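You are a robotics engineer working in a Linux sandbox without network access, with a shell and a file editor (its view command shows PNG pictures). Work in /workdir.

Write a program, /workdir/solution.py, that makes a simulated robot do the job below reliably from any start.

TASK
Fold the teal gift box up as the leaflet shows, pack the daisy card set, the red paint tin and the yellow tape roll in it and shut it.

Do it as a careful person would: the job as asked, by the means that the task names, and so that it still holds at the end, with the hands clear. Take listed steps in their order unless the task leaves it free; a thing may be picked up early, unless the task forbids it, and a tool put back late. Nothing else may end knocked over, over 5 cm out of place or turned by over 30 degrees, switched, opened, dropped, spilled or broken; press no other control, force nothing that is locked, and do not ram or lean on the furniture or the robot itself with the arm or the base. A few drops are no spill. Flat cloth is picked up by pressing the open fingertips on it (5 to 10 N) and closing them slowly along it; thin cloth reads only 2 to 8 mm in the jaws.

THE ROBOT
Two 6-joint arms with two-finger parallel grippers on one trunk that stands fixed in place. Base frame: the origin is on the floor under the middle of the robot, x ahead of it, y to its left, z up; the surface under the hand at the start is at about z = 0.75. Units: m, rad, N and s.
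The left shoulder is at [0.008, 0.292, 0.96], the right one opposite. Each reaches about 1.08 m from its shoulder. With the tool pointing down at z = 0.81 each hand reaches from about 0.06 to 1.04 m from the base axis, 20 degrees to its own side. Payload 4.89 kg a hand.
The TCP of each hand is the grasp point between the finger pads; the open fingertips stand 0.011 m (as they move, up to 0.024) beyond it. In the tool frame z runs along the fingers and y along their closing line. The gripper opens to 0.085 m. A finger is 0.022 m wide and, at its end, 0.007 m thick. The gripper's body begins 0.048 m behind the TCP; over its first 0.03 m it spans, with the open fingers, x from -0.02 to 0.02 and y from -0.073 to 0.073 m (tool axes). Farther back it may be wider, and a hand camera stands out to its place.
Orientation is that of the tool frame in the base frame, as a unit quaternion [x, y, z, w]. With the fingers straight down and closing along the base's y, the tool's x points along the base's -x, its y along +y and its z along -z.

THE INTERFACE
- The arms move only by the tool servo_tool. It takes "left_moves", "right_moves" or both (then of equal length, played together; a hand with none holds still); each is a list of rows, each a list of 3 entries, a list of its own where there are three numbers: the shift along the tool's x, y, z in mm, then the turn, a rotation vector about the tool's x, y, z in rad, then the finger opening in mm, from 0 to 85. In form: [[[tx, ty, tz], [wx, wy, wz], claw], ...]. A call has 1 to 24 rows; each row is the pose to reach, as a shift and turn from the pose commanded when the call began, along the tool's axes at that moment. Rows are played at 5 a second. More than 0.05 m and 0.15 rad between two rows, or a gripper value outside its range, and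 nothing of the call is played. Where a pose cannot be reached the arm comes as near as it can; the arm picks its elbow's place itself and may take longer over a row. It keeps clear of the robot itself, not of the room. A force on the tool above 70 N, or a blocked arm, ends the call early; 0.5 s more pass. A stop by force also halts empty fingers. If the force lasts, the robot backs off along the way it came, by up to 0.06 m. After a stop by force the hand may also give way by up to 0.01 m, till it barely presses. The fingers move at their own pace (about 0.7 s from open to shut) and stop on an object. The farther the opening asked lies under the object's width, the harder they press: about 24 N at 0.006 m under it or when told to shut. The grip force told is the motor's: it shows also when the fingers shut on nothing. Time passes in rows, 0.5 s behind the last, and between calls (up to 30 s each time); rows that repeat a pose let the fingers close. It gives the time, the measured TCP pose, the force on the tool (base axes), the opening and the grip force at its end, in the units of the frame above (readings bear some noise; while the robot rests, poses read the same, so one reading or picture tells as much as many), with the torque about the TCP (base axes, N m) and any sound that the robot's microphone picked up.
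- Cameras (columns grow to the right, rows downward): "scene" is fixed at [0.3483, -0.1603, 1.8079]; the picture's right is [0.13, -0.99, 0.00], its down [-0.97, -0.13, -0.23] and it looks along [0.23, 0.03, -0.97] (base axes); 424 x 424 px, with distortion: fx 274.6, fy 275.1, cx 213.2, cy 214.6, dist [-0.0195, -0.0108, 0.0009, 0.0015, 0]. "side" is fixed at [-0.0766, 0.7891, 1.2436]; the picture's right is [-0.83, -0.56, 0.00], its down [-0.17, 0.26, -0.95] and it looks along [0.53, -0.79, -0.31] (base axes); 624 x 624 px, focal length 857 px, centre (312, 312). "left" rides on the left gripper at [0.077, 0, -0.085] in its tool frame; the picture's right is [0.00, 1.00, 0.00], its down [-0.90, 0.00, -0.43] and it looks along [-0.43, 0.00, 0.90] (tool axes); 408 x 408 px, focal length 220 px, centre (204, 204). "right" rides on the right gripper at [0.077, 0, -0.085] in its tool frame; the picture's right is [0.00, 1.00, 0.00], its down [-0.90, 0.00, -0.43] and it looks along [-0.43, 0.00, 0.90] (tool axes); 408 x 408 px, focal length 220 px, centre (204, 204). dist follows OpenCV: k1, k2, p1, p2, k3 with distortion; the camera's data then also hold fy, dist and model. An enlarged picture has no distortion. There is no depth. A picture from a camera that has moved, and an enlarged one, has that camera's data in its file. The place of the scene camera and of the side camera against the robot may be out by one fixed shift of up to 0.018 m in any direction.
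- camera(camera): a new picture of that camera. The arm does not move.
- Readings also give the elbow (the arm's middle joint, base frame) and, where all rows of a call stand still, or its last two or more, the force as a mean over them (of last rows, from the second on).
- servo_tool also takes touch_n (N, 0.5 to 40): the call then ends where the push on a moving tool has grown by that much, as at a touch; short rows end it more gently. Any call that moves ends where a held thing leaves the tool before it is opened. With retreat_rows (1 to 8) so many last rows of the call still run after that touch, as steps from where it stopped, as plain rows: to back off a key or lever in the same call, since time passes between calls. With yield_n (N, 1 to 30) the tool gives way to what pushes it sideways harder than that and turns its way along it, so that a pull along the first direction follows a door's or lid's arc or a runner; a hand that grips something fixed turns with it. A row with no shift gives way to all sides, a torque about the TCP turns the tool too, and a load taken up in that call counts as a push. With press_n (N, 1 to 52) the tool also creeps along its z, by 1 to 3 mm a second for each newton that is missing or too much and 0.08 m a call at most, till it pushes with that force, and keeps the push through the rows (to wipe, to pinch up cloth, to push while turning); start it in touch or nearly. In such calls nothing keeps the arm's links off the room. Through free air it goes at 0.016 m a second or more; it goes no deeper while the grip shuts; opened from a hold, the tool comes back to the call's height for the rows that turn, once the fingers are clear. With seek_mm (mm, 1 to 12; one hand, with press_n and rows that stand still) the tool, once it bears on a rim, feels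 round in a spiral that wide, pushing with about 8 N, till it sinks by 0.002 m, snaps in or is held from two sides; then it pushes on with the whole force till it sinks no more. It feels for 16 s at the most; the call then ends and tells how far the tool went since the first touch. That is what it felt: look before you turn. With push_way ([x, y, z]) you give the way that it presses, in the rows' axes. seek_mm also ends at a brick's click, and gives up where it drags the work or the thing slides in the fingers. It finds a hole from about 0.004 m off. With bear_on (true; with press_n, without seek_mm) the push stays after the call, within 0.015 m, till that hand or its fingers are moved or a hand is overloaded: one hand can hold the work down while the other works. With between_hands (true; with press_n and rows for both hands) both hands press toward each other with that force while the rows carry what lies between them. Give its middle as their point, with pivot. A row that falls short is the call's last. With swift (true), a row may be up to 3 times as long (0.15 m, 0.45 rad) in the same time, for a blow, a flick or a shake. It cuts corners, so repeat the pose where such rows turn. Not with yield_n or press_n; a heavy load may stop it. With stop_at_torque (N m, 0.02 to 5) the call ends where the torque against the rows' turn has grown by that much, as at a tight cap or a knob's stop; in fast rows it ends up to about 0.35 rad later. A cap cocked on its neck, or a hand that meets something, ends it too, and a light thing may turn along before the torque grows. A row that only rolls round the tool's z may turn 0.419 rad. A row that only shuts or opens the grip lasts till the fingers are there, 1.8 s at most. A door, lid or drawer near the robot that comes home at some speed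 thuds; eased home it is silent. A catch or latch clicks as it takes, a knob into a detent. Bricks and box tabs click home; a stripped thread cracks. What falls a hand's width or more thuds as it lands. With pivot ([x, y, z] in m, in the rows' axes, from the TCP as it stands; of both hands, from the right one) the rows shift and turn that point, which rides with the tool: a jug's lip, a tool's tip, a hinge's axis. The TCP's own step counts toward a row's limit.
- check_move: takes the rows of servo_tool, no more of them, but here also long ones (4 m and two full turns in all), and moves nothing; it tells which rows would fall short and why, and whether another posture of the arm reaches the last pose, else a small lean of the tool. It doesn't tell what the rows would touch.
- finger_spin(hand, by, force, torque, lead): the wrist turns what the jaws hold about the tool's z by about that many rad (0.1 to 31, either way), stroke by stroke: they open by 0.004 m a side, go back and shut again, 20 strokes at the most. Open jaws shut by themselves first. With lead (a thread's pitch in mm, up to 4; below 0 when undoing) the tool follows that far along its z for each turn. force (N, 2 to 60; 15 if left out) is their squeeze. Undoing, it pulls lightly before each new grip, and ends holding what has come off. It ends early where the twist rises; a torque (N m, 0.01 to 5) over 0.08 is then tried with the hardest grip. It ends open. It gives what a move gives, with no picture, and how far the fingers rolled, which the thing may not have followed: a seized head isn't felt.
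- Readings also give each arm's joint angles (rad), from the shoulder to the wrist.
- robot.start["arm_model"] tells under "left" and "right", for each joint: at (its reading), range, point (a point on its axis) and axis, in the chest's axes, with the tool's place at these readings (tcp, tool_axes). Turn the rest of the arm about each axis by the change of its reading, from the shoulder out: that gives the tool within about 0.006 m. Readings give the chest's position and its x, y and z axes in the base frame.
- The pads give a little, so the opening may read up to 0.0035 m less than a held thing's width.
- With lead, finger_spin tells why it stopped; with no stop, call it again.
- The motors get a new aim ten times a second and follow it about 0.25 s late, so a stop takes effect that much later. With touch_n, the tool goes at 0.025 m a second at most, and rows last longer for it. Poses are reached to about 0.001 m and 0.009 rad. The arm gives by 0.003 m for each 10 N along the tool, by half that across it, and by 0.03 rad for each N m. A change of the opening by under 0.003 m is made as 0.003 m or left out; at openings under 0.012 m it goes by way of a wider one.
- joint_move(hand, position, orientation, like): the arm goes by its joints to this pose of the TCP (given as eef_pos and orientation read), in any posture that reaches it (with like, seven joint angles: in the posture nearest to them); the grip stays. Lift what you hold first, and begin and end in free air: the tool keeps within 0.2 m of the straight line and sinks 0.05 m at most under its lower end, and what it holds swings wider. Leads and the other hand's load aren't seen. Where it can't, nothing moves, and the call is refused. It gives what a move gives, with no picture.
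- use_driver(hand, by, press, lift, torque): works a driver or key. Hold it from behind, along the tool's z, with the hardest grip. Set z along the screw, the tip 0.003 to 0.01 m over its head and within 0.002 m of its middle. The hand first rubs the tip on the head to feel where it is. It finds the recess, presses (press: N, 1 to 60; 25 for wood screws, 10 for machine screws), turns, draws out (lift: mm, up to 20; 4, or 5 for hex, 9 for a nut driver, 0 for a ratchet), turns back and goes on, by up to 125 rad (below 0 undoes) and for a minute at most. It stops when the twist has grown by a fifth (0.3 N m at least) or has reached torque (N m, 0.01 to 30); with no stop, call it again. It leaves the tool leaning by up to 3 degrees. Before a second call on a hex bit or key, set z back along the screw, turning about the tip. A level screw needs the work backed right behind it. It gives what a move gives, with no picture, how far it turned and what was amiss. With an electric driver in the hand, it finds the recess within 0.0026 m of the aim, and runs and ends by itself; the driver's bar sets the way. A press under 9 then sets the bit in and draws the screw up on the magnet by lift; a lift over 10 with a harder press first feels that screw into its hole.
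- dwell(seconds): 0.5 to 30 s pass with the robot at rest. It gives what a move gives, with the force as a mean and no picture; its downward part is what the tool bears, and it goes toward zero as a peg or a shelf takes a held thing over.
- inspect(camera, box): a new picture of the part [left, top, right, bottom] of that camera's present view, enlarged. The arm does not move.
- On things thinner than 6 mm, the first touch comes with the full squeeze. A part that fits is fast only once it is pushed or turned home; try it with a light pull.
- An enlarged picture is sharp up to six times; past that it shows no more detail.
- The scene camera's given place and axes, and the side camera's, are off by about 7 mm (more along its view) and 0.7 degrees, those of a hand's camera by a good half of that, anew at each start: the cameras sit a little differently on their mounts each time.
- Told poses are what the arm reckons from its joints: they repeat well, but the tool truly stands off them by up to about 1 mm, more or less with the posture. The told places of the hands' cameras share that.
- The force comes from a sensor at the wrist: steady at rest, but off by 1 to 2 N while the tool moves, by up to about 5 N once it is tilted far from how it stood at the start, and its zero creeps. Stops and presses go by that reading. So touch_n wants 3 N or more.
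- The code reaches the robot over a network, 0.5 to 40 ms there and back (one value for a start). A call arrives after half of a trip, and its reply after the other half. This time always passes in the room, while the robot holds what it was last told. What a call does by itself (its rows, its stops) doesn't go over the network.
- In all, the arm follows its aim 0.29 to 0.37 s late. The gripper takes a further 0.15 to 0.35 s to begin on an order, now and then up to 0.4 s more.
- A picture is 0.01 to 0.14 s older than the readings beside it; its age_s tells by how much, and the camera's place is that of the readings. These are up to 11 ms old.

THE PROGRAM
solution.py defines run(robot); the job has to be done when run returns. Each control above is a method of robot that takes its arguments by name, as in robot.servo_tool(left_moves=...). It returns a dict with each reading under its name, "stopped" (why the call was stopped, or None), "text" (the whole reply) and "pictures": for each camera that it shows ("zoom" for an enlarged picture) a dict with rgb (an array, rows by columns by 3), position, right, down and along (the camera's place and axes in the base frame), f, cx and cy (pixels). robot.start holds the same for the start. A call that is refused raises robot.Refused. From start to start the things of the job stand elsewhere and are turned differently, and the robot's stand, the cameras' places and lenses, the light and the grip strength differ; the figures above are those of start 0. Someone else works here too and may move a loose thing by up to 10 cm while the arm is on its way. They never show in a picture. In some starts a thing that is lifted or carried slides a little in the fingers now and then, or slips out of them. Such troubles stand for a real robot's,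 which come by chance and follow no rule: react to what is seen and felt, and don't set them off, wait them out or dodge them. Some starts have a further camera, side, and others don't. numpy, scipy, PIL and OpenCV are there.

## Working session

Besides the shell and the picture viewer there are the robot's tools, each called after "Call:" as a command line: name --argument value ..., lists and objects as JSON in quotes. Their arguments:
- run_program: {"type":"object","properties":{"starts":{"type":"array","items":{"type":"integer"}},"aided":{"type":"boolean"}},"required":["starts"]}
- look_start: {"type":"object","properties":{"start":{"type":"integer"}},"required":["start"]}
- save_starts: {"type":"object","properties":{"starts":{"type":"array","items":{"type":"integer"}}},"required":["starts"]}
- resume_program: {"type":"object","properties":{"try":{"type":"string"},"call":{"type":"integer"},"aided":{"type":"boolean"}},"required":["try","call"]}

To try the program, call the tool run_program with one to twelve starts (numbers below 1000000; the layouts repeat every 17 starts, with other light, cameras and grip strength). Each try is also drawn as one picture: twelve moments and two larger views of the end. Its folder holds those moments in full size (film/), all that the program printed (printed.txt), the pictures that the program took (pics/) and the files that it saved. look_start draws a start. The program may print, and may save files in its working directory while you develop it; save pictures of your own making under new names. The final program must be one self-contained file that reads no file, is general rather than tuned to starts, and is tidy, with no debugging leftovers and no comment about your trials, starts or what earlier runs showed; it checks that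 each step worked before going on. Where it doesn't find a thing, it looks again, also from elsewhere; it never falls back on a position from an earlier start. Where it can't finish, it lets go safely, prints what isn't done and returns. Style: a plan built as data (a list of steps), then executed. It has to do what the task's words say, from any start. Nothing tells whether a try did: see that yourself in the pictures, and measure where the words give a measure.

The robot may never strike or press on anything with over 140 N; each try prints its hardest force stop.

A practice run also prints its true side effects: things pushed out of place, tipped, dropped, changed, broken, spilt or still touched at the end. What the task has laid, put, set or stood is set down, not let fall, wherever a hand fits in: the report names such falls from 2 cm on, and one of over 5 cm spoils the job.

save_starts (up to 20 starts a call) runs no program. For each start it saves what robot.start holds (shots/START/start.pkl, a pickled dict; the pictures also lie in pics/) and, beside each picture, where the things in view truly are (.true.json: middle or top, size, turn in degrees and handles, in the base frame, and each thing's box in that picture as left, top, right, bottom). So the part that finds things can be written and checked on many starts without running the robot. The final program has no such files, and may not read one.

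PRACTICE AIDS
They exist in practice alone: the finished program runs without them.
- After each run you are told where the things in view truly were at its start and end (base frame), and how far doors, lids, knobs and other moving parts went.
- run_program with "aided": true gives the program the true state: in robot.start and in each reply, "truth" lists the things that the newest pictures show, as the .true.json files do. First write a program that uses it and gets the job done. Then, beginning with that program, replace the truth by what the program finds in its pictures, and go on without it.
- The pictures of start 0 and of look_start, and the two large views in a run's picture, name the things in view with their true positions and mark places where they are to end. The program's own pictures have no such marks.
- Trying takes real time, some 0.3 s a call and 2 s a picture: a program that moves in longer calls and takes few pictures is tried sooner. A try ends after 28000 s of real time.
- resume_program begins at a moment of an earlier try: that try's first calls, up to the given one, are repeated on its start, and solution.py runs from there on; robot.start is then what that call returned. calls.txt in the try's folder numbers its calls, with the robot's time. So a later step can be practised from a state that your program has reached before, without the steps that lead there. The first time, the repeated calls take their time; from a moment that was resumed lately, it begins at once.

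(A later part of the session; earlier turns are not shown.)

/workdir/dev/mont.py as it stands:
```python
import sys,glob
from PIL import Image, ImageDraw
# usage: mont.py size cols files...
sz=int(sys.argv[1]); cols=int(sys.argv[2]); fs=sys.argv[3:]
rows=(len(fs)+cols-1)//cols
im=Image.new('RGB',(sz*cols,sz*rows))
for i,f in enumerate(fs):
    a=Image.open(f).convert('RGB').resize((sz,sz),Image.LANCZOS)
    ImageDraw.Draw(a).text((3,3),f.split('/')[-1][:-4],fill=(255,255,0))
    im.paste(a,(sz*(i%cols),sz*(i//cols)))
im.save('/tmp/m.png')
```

View /workdir/runs/055_start1008/film.png

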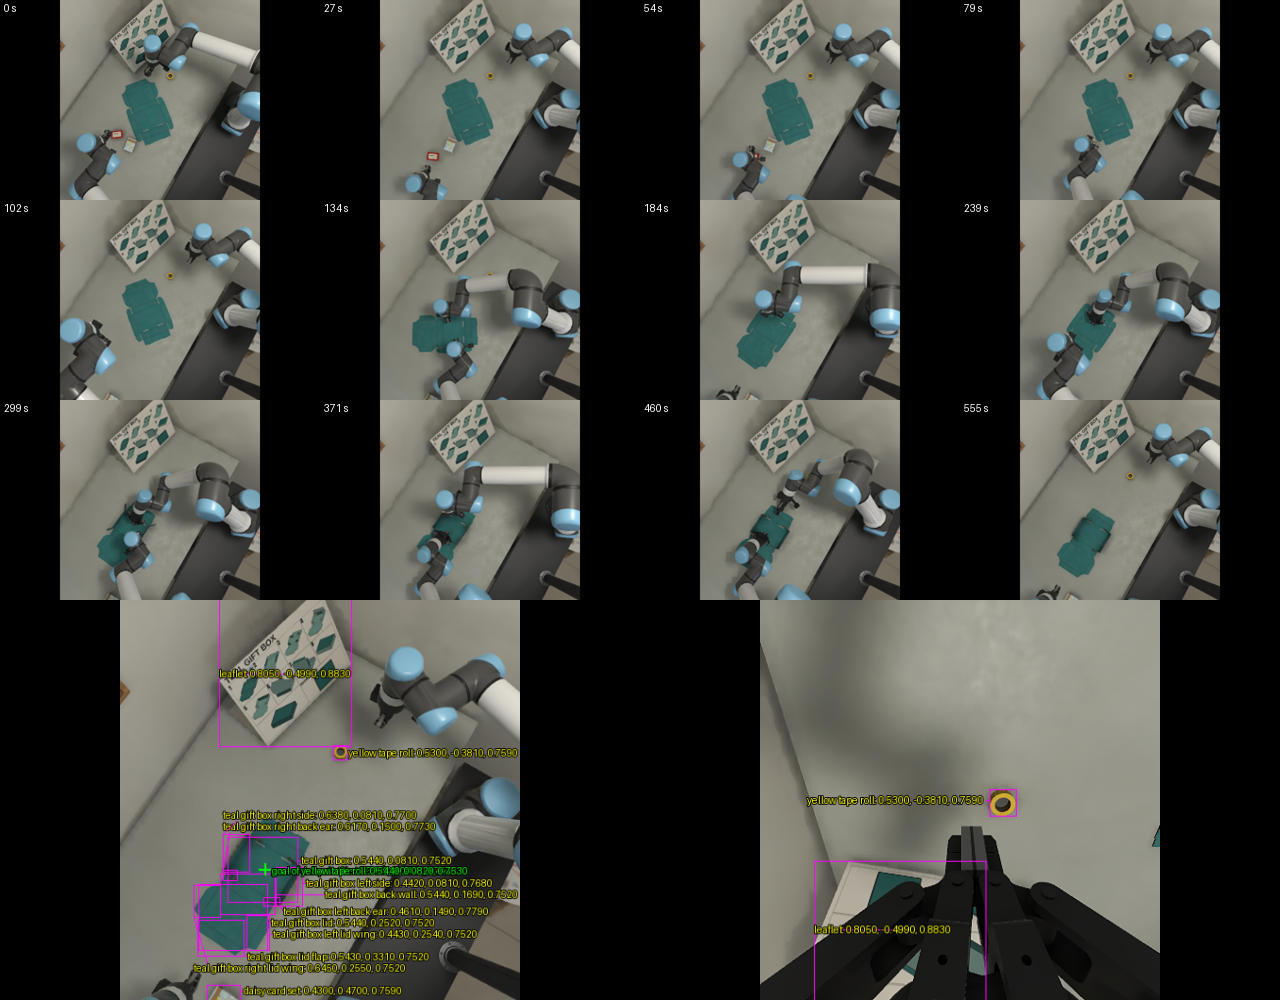

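```bash
cd /workdir; ls runs/055_start1008/pics/*zoom.png | tail -8; python3 dev/mont.py 500 3 $(ls runs/055_start1008/pics/*zoom.png | tail -6); grep inspect runs/055_start1008/calls.txt | tail -7; sed -n 190,210p runs/055_start1008/calls.txt | tr '\n' ';'
```

```text
runs/055_start1008/pics/211_zoom.png
runs/055_start1008/pics/220_zoom.png
runs/055_start1008/pics/223_zoom.png
runs/055_start1008/pics/245_zoom.png
runs/055_start1008/pics/257_zoom.png
runs/055_start1008/pics/276_zoom.png
runs/055_start1008/pics/288_zoom.png
runs/055_start1008/pics/306_zoom.png
183 372.4 s inspect
186 375.5 s inspect
206 420.7 s inspect
217 440.6 s inspect
235 481.2 s inspect
246 499.9 s inspect
263 539.5 s inspect
190 387.4 s servo_tool;191 389.3 s servo_tool;192 390.2 s servo_tool;193 391.5 s servo_tool;194 394.4 s servo_tool;195 397.8 s servo_tool;196 399.7 s servo_tool;197 401.4 s servo_tool;198 403.1 s servo_tool;199 404.1 s servo_tool;200 408.4 s servo_tool;201 412.3 s servo_tool;202 414.4 s servo_tool;203 415.9 s servo_tool;204 419.8 s servo_tool;205 420.7 s servo_tool;206 420.7 s inspect;207 423.1 s servo_tool;208 424.0 s servo_tool;209 425.5 s servo_tool;210 426.6 s servo_tool;
```

View /tmp/m.png

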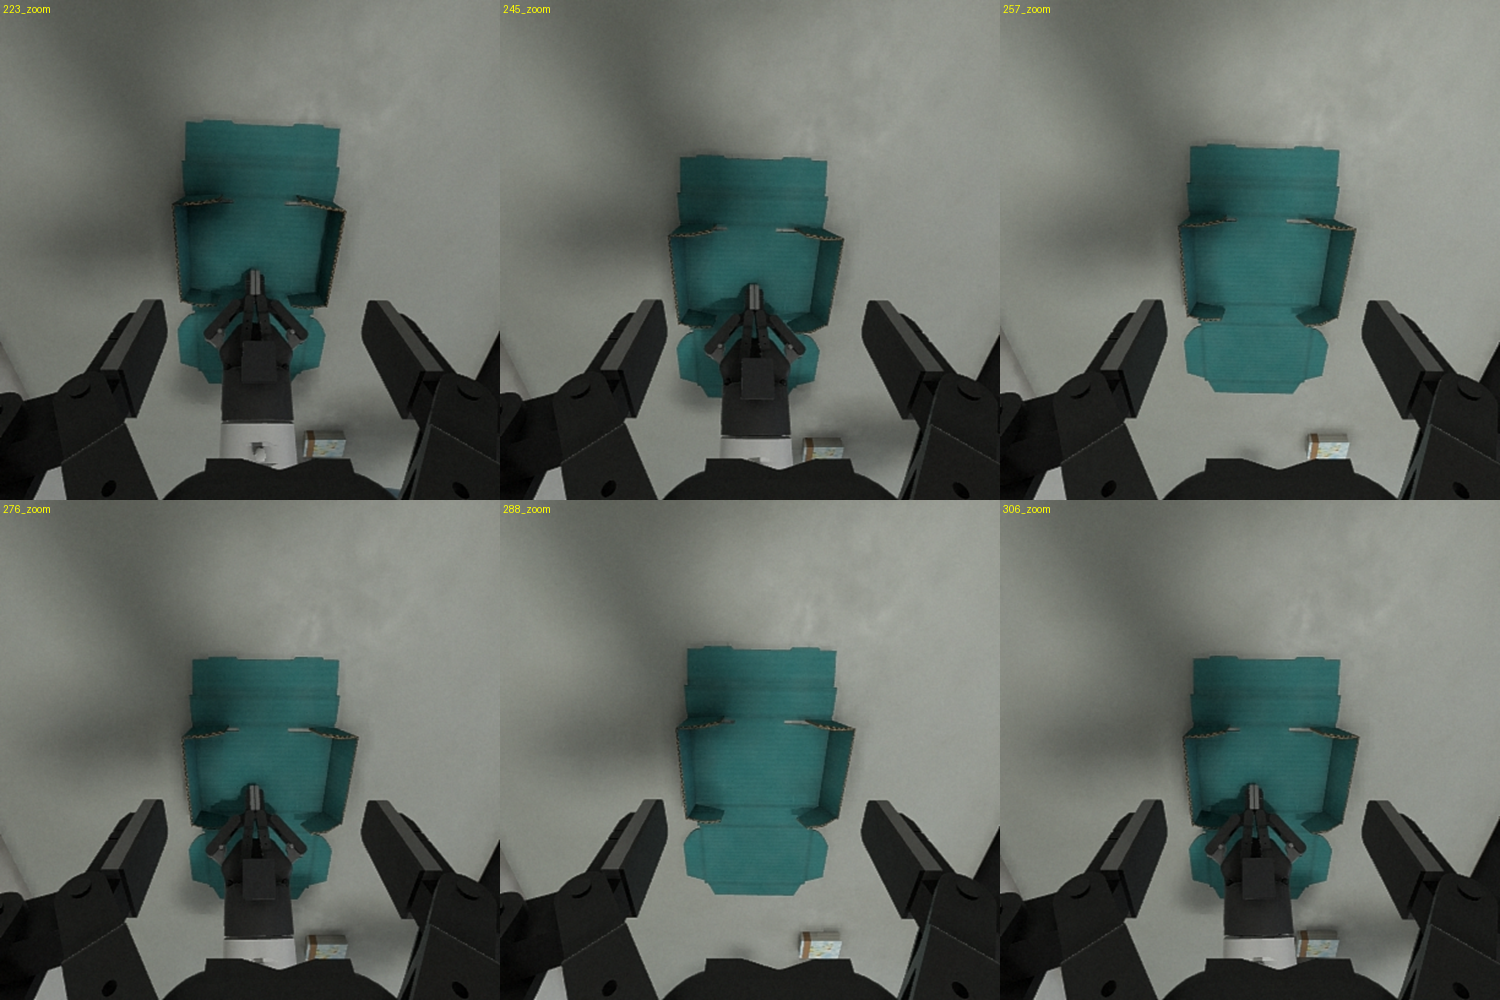

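```bash
cd /workdir; python3 - <<'E'
import re
for r in ('055_start1008',):
    C=[(int(a),float(b),c) for a,b,c in (l.split()[0:2]+[l.split()[3]] for l in open(f'runs/{r}/calls.txt') if l[0].isdigit())]
    print(' '.join(f"{n}:{t-C[i-1][1]:.1f}{'I' if c=='inspect' else ''}" for i,(n,t,c) in enumerate(C) if 183<=n<=206))
E
awk '($1>=229 && $1<=254)' runs/051_start1/log.txt | sed 's/ q\[[^]]*\]//g' | cut -c1-150; cat runs/055_start1008/pics/223_zoom.json | head -c 700; head -3 runs/055_start1008/calls.txt
```

```text
183:0.0I 184:2.2 185:0.9 186:0.0I 187:2.5 188:1.1 189:6.0 190:2.3 191:1.9 192:0.9 193:1.3 194:2.9 195:3.4 196:1.9 197:1.7 198:1.7 199:1.0 200:4.3 201:3.9 202:2.1 203:1.5 204:3.9 205:0.9 206:0.0I
230 servo_tool t=444.1 [567.6  90.1 778.1] F[ 1.4  0.6 40.2] w0.0 g18.4 | [571.9 -34.3 999.7] F[ 0.  -0.2  0.6] w85.3 g0.0
231 servo_tool t=444.9 [567.6  90.1 778.1] F[ 1.9  0.6 40.3] w0.0 g18.2 | [571.8 -34.2 999.7] F[0.  0.4 0.7] w85.3 g0.0
233 servo_tool t=446.4 [563.9  89.6 800.6] F[-0.1  0.   0.4] w0.0 g22.8 | [572.5 -34.2 999.1] F[ 0.3 -0.3  0.2] w85.3 g0.0
234 servo_tool t=447.5 [563.8  89.6 800.5] F[0.1 0.  0.4] w0.0 g22.8 | [572.4 -34.2 999.2] F[-0.1  0.   0.6] w85.3 g0.1
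235 servo_tool t=453.4 [480.   35.1 791.5] F[ 0.5  0.6 -0.3] w36.4 g0.0 | [ 583.1 -125.4  787.4] F[ 0.1 -1.6  0.6] w50.3 g0.1
236 servo_tool t=455.7 [479.5  34.1 791.4] F[0.4 0.5 0.4] w2.7 g23.1 | [ 583.2 -125.4  787.4] F[ 0.1 -1.3  0.4] w50.3 g0.0
237 servo_tool t=457.3 [488.5  35.2 821.2] F[ 0.6  0.6 -0.5] w2.7 g22.6 | [ 583.2 -125.4  787.4] F[ 0.2 -1.3  0.5] w50.3 g0.1
238 servo_tool t=458.6 [488.4  35.6 821.3] F[ 0.2  1.7 -1. ] w2.7 g22.6 | [581.1 -91.3 787.5] F[ 0.6 -2.7  0.2] w50.7 g0.5
239 servo_tool t=461.6 [480.   35.2 795.3] F[ 1.2  0.  -0.5] w36.0 g0.0 | [580.9 -91.1 787.5] F[ 0.2 -1.3  1. ] w50.3 g0.4
240 servo_tool t=464.9 [569.6  87.6 787.4] F[-0.1  0.2  0.8] w0.0 g22.1 | [580.9 -91.1 787.5] F[ 0.5 -1.6  0.9] w50.3 g0.0
241 servo_tool t=466.8 [569.7  87.8 779.7] F[0.5 0.9 1.5] w0.0 g17.7 | [580.9 -91.1 787.4] F[ 0.5 -2.   0.3] w50.3 g0.2
242 servo_tool t=468.4 [569.7  88.2 777.9] F[-8.8  0.9 40.6] w0.0 g17.9 | [580.4 -91.3 787.9] F[ 1.1 -2.3 -0.3] w50.7 g0.6
243 servo_tool t=470.0 [569.2  88.2 777.9] F[ 4.2 -0.8 39.5] w0.0 g17.7 | [580.4 -91.3 787.7] F[ 0.5 -2.3 -0.3] w50.7 g0.7
245 servo_tool t=470.9 [569.2  88.2 778. ] F[ 4.4 -0.2 39.3] w0.0 g17.9 | [579.6 -80.9 788.2] F[ 0.1 -5.1 -0.3] w51.3 g2.3
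246 servo_tool t=474.1 [569.2  88.3 778. ] F[ 1.9  0.3 40.1] w0.0 g17.8 | [575.8 -16.7 827.1] F[-0.5 -3.3  1.3] w50.7 g1.2
247 servo_tool t=478.2 [569.1  88.3 778. ] F[ 1.6  0.6 40.1] w0.0 g18.1 | [577.2 -41.1 824.3] F[-0.6 -3.5  2.8] w3.1 g22.8
248 servo_tool t=481.4 [569.1  87.9 778. ] F[ 2.  -1.4 39.9] w0.0 g17.9 | [578.6 -58.1 781.4] F[-3.1 12.5  5.8] w3.1 g23.2
249 servo_tool t=483.9 [568.8  87.4 778.1] F[ 1.3 -1.5 40.5] w0.0 g17.6 | [578.1 -61.1 807.1] F[0.  5.5 0.2] w3.1 g22.9
250 servo_tool t=487.0 [568.7  87.4 778.1] F[ 1.3 -1.7 40.2] w0.0 g17.8 | [577.6 -61.2 807.5] F[-0.6  0.1  0.3] w36.0 g0.1
251 servo_tool t=489.3 [568.7  87.4 778.1] F[ 1.2 -1.8 40.4] w0.0 g18.3 | [579.1 -62.2 857.4] F[-0.3  0.1  0.6] w36.0 g0.0
252 servo_tool t=493.1 [568.7  87.4 778.1] F[ 1.1 -1.8 40.2] w0.0 g17.9 | [572.7 -59.8 999.5] F[-0.4 -0.5  0.2] w85.3 g0.0
253 servo_tool t=494.0 [568.7  87.4 778.1] F[ 1.1 -1.8 40.4] w0.0 g18.1 | [572.7 -59.8 999.4] F[-0.6 -0.7  0.2] w85.3 g0.1
{"position": [0.5689, -0.1106, 1.0857], "right": [-1.0, 0.0046, 0.0018], "down": [0.0049, 0.9034, 0.4289], "along": [0.0004, 0.4288, -0.9034], "f": 219.8, "cx": 204.0, "cy": 204.0, "age_s": 0.054}1 3.9 s servo_tool
2 4.8 s servo_tool
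3 4.8 s inspect
```

```bash
cd /workdir; cat > dev/tm.py <<'E'
import sys
r,a,b=sys.argv[1],int(sys.argv[2]),int(sys.argv[3])
C=[(int(x[0]),float(x[1]),x[3]) for x in (l.split() for l in open(f'/workdir/runs/{r}/calls.txt'))]
print(' '.join(f"{n}:{'I@%.0f'%t if c=='inspect' else '%.1f'%(t-C[i-1][1])}" for i,(n,t,c) in enumerate(C) if a<=n<=b))
E
cat > dev/pv.py <<'E'
# usage: pv.py RUN call1 call2 ... : the program's pictures at these inspect calls, cropped to the middle
import sys,glob,cv2,numpy as np
r=sys.argv[1]; calls=[int(l.split()[0]) for l in open(f'/workdir/runs/{r}/calls.txt') if 'inspect' in l]
files=dict(zip(calls,sorted(glob.glob(f'/workdir/runs/{r}/pics/*_zoom.png')))); T=[]
for a in sys.argv[2:]:
    im=cv2.resize(cv2.imread(files[int(a)])[50:320,70:340],(400,400),interpolation=cv2.INTER_CUBIC); cv2.putText(im,a,(5,20),0,.6,(0,0,255),2); T.append(im)
T+=[T[0]*0]*(-len(T)%4 if len(T)>4 else 0)
cv2.imwrite('/tmp/m.png',np.vstack([np.hstack(T[i:i+4]) for i in range(0,len(T),4)]))
E
python3 dev/tm.py 055_start1017 290 410
```

```text
290:1.6 291:2.4 292:2.3 293:1.3 294:2.0 295:3.3 296:0.9 297:3.8 298:1.1 299:2.6 300:2.1 301:1.4 302:2.7 303:0.9 304:I@646 305:4.2 306:0.8 307:0.9 308:I@652 309:1.6 310:2.5 311:2.0 312:1.3 313:2.7 314:3.3 315:2.6 316:1.1 317:2.5 318:2.1 319:1.5 320:4.5 321:0.8 322:I@680 323:3.9 324:0.9 325:2.9 326:0.9 327:0.8 328:I@690 329:1.6 330:2.5 331:2.1 332:1.2 333:2.8 334:0.9 335:4.5 336:3.8 337:0.9 338:0.9 339:I@711 340:1.8 341:0.9 342:2.6 343:0.9 344:3.5 345:0.8 346:0.9 347:I@722 348:1.7 349:2.4 350:2.3 351:1.2 352:2.7 353:3.2 354:1.1 355:3.2 356:0.9 357:I@741 358:1.8 359:0.9 360:2.3 361:0.8 362:3.5 363:0.9 364:I@751 365:1.6 366:2.4 367:1.7 368:3.1 369:0.8 370:I@761 371:1.7 372:2.3 373:1.7 374:3.1 375:0.8 376:I@770 377:1.6 378:2.4 379:1.6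 380:3.1 381:0.9 382:I@780 383:1.6 384:2.4 385:1.7 386:3.1 387:0.8 388:I@790 389:1.6 390:2.3 391:1.7 392:3.1 393:0.8 394:I@799 395:1.6 396:2.3 397:1.7 398:3.1 399:0.9 400:I@809 401:1.6 402:2.4 403:1.7 404:2.0 405:2.3 406:1.7 407:0.8 408:4.3
```

```bash
cd /workdir; python3 dev/pv.py 055_start1017 322 328 339 347 357 364 370 400; python3 dev/tm.py 055_start1016 215 534 | fold -w 4000
```

```text
215:2.9 216:1.4 217:1.1 218:3.1 219:2.3 220:1.6 221:1.7 222:1.8 223:2.3 224:1.9 225:1.4 226:1.1 227:3.8 228:0.9 229:4.7 230:0.9 231:I@460 232:4.4 233:2.7 234:1.4 235:2.5 236:4.0 237:0.9 238:I@476 239:2.2 240:0.8 241:I@479 242:4.3 243:2.3 244:1.4 245:1.5 246:2.4 247:4.7 248:1.9 249:2.3 250:2.3 251:5.9 252:4.3 253:4.5 254:0.8 255:I@518 256:5.0 257:3.3 258:2.1 259:4.0 260:2.4 261:2.0 262:1.3 263:5.5 264:4.2 265:2.1 266:8.1 267:4.0 268:4.1 269:2.4 270:2.3 271:4.1 272:2.2 273:2.3 274:1.2 275:5.5 276:4.3 277:2.0 278:8.1 279:4.0 280:3.9 281:2.4 282:2.1 283:4.1 284:2.2 285:1.9 286:1.2 287:1.3 288:0.9 289:1.1 290:5.0 291:0.9 292:5.5 293:0.9 294:0.8 295:I@639 296:4.2 297:2.5 298:2.8 299:1.3 300:2.1 301:3.2 302:0.9 303:3.8 304:1.1 305:2.5 306:2.1 307:1.5 308:2.6 309:0.9 310:0.9 311:I@671 312:4.1 313:0.9 314:0.9 315:I@677 316:1.6 317:2.4 318:2.9 319:1.2 320:2.7 321:3.3 322:0.8 323:2.7 324:1.0 325:2.6 326:2.1 327:1.5 328:4.4 329:0.9 330:I@707 331:4.0 332:3.5 333:0.8 334:0.9 335:I@716 336:1.6 337:2.4 338:2.7 339:1.2 340:2.7 341:0.9 342:1.5 343:3.1 344:5.1 345:3.8 346:0.9 347:I@742 348:1.8 349:0.9 350:2.4 351:0.9 352:3.4 353:0.9 354:I@752 355:1.6 356:2.5 357:3.2 358:1.3 359:2.6 360:3.9 361:1.1 362:2.5 363:1.8 364:1.5 365:3.2 366:0.9 367:0.9 368:I@779 369:2.2 370:0.8 371:I@782 372:2.4 373:0.8 374:I@786 375:4.4 376:0.9 377:I@791 378:0.9 379:I@792 380:4.0 381:3.5 382:0.8 383:I@800 384:4.2 385:4.0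 386:0.8 387:1.1 388:0.9 389:4.0 390:0.9 391:I@816 392:4.4 393:0.9 394:0.8 395:0.9 396:I@823 397:0.9 398:I@824 399:4.0 400:3.5 401:0.8 402:I@832 403:4.5 404:0.8 405:I@838 406:1.0 407:I@839 408:3.9 409:3.5 410:0.8 411:I@847 412:3.6 413:4.0 414:0.8 415:1.1 416:0.9 417:3.4 418:0.9 419:I@862 420:4.4 421:0.8 422:I@867 423:0.9 424:I@868 425:3.9 426:3.5 427:0.9 428:I@876 429:4.4 430:0.9 431:0.8 432:I@882 433:0.9 434:I@883 435:1.7 436:0.9 437:1.7 438:0.8 439:3.9 440:2.6 441:0.9 442:I@896 443:2.4 444:0.8 445:I@899 446:4.4 447:0.8 448:I@905 449:0.9 450:I@906 451:4.0 452:3.4 453:0.9 454:I@914 455:4.4 456:0.9 457:I@919 458:0.9 459:I@920 460:4.0 461:3.5 462:0.8 463:I@928 464:4.2 465:3.9 466:0.9 467:1.1 468:0.8 469:4.1 470:0.8 471:I@944 472:4.2 473:4.0 474:0.8 475:1.1 476:0.9 477:3.4 478:0.9 479:I@960 480:3.6 481:4.0 482:0.9 483:1.0 484:0.9 485:3.5 486:0.8 487:I@974 488:3.8 489:2.2 490:1.7 491:3.1 492:0.8 493:I@986 494:4.2 495:4.0 496:0.9 497:1.1 498:0.8 499:2.3 500:1.8 501:2.3 502:0.9 503:3.4 504:0.9 505:I@1009 506:2.3 507:0.8 508:I@1012 509:4.9 510:4.1 511:1.9 512:1.6 513:1.7 514:5.0 515:1.5 516:1.1 517:1.8 518:2.3 519:1.6 520:2.1 521:3.1 522:2.6 523:1.1 524:1.2 525:2.9 526:4.4 527:0.9 528:3.3 529:0.8 530:I@1062 531:4.2 532:0.8 533:I@1067 534:3.9
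```

View /tmp/m.png

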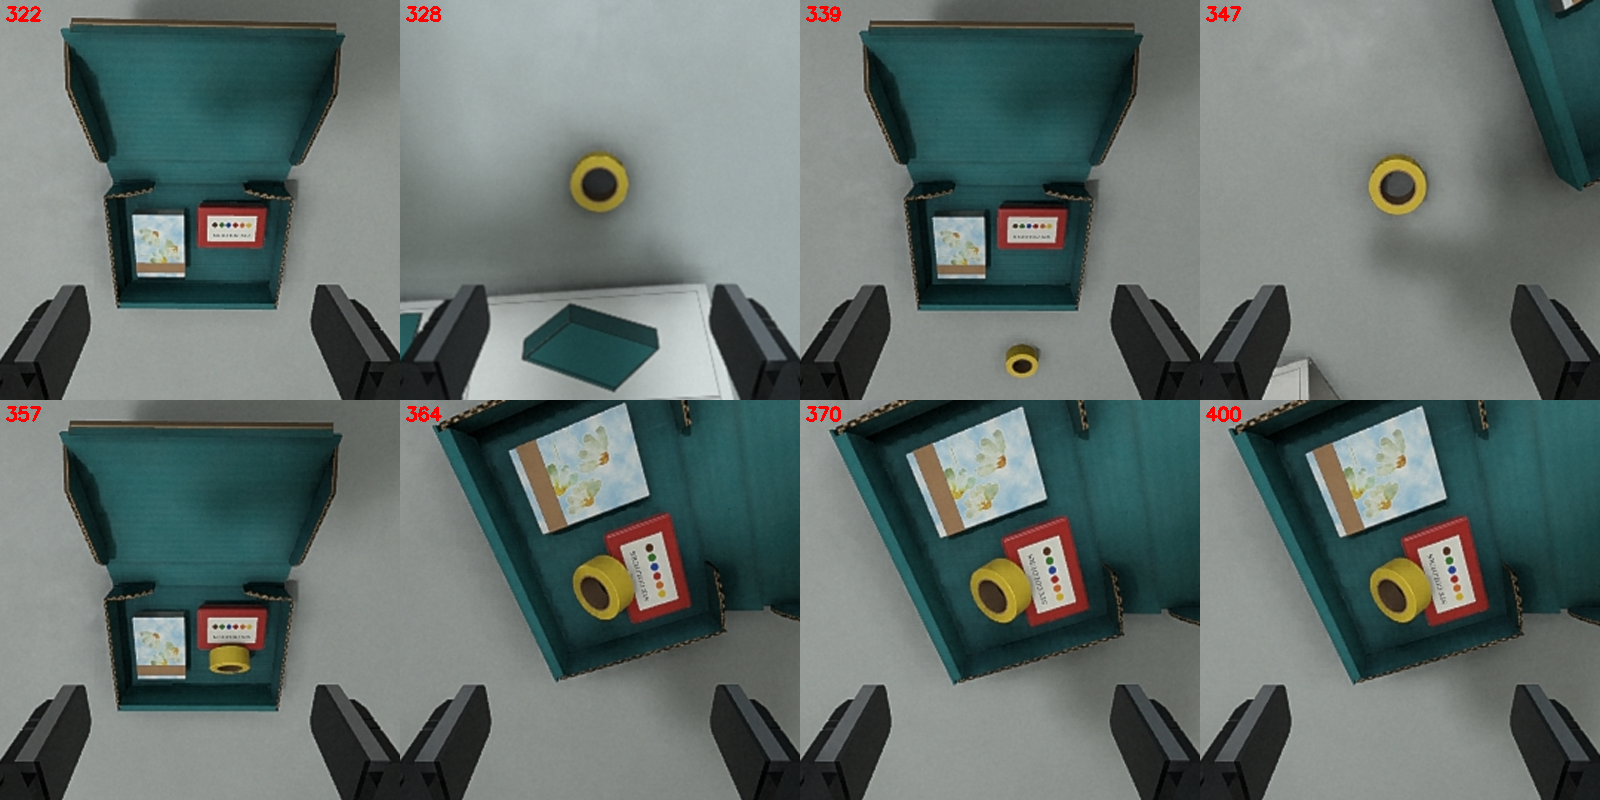

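```bash
cd /workdir; python3 dev/pv.py 055_start1016 330 347 354 368 377 391 442 487 493 505 530 533
```

```text
(no output)
```

View /tmp/m.png

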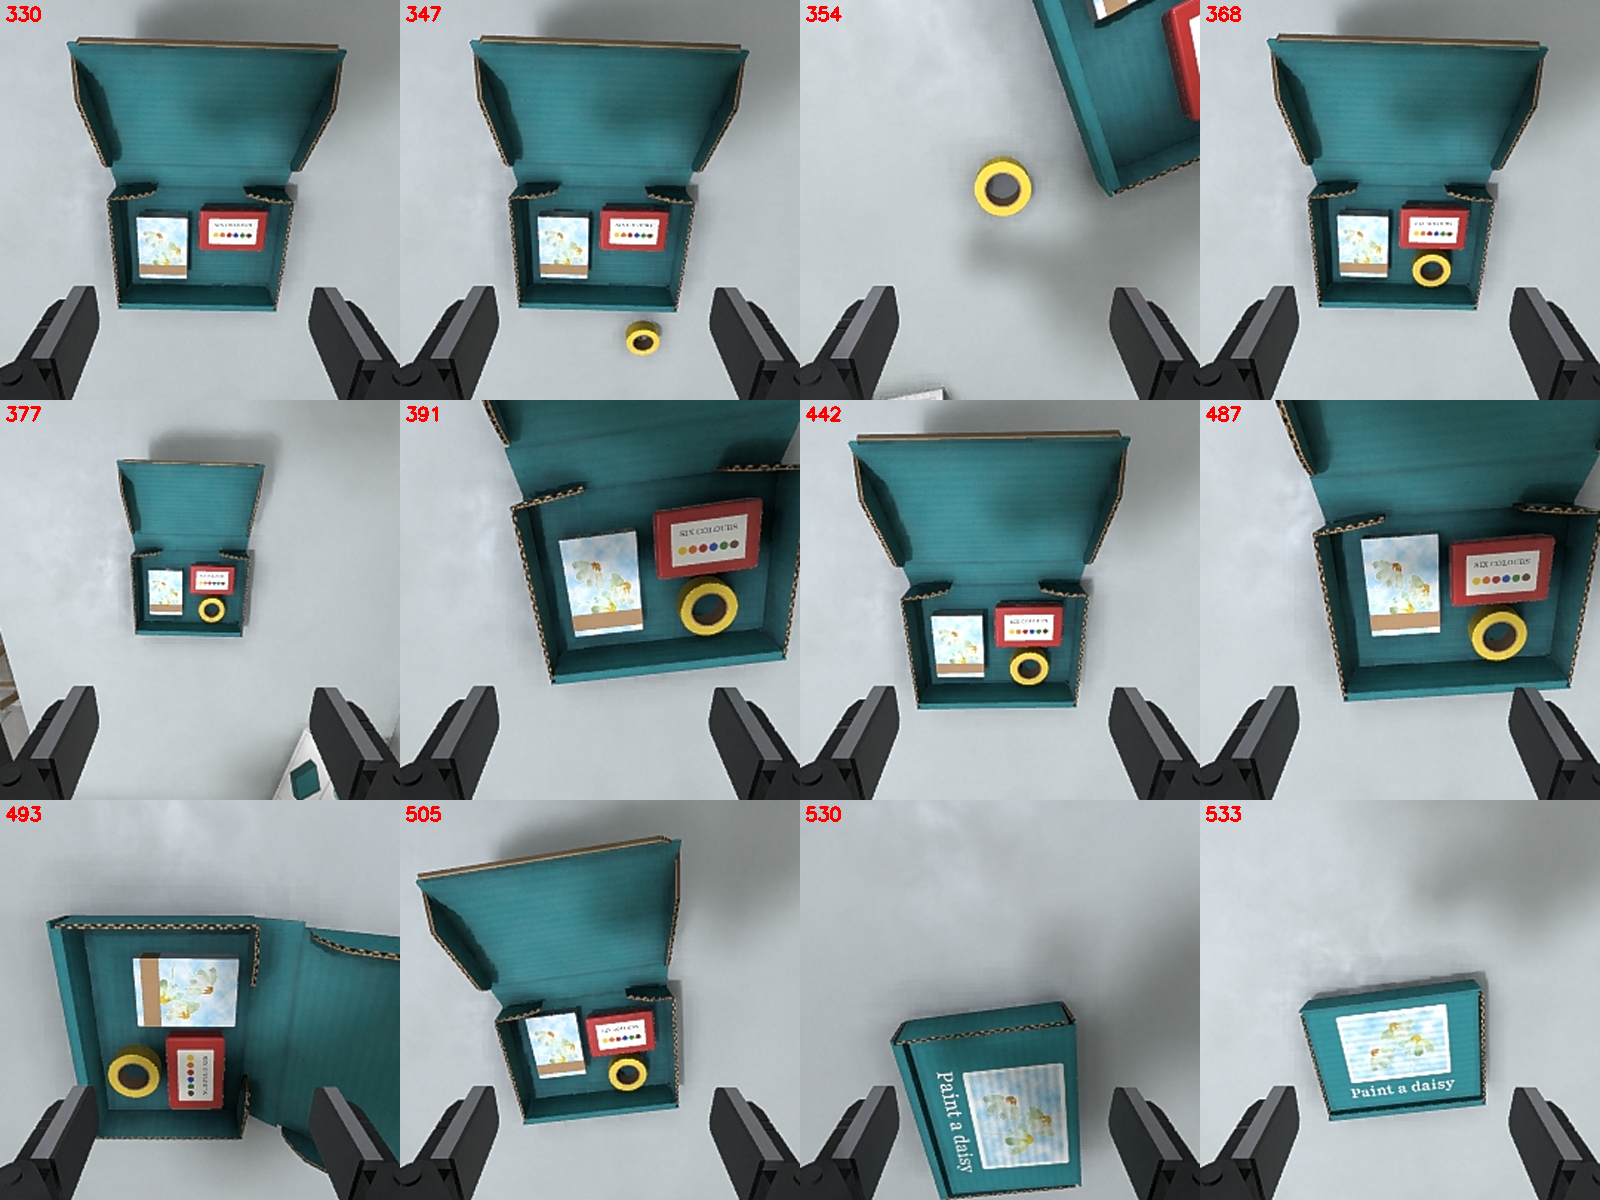

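```bash
cd /workdir; ls; wc -l dev/*.py
```

```text
__pycache__
dev
pics
runs
shots
solution.py
start0
     9 dev/build.py
    38 dev/clr.py
   200 dev/core.py
    47 dev/dbg.py
    46 dev/dry.py
     7 dev/dry2.py
    16 dev/dry3.py
    30 dev/e1.py
     9 dev/e10.py
    12 dev/e11.py
    14 dev/e12.py
    24 dev/e13.py
     6 dev/e14.py
    14 dev/e15.py
    13 dev/e16.py
    15 dev/e17.py
    24 dev/e18.py
    10 dev/e19.py
    26 dev/e2.py
     9 dev/e20.py
    16 dev/e21.py
    18 dev/e22.py
    10 dev/e23.py
     9 dev/e24.py
    18 dev/e25.py
    10 dev/e26.py
    18 dev/e27.py
    29 dev/e3.py
    21 dev/e30.py
    25 dev/e4.py
    38 dev/e5.py
    37 dev/e6.py
    38 dev/e7.py
    15 dev/e8.py
    28 dev/e9.py
     8 dev/ed.py
   244 dev/eyes.py
     4 dev/final.py
   195 dev/fold.py
    31 dev/geo.py
     6 dev/inj1.py
     3 dev/inj2.py
   344 dev/job.py
    23 dev/lay.py
    98 dev/lib.py
   136 dev/lid.py
    72 dev/main.py
    11 dev/mont.py
    14 dev/ov.py
     8 dev/pv.py
    21 dev/rect.py
    14 dev/scan.py
  1167 dev/solution_055.py
    90 dev/spy.py
    16 dev/t1.py
    25 dev/t2.py
    19 dev/t3.py
    13 dev/t4.py
     9 dev/t5.py
     4 dev/tm.py
  3474 total
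```

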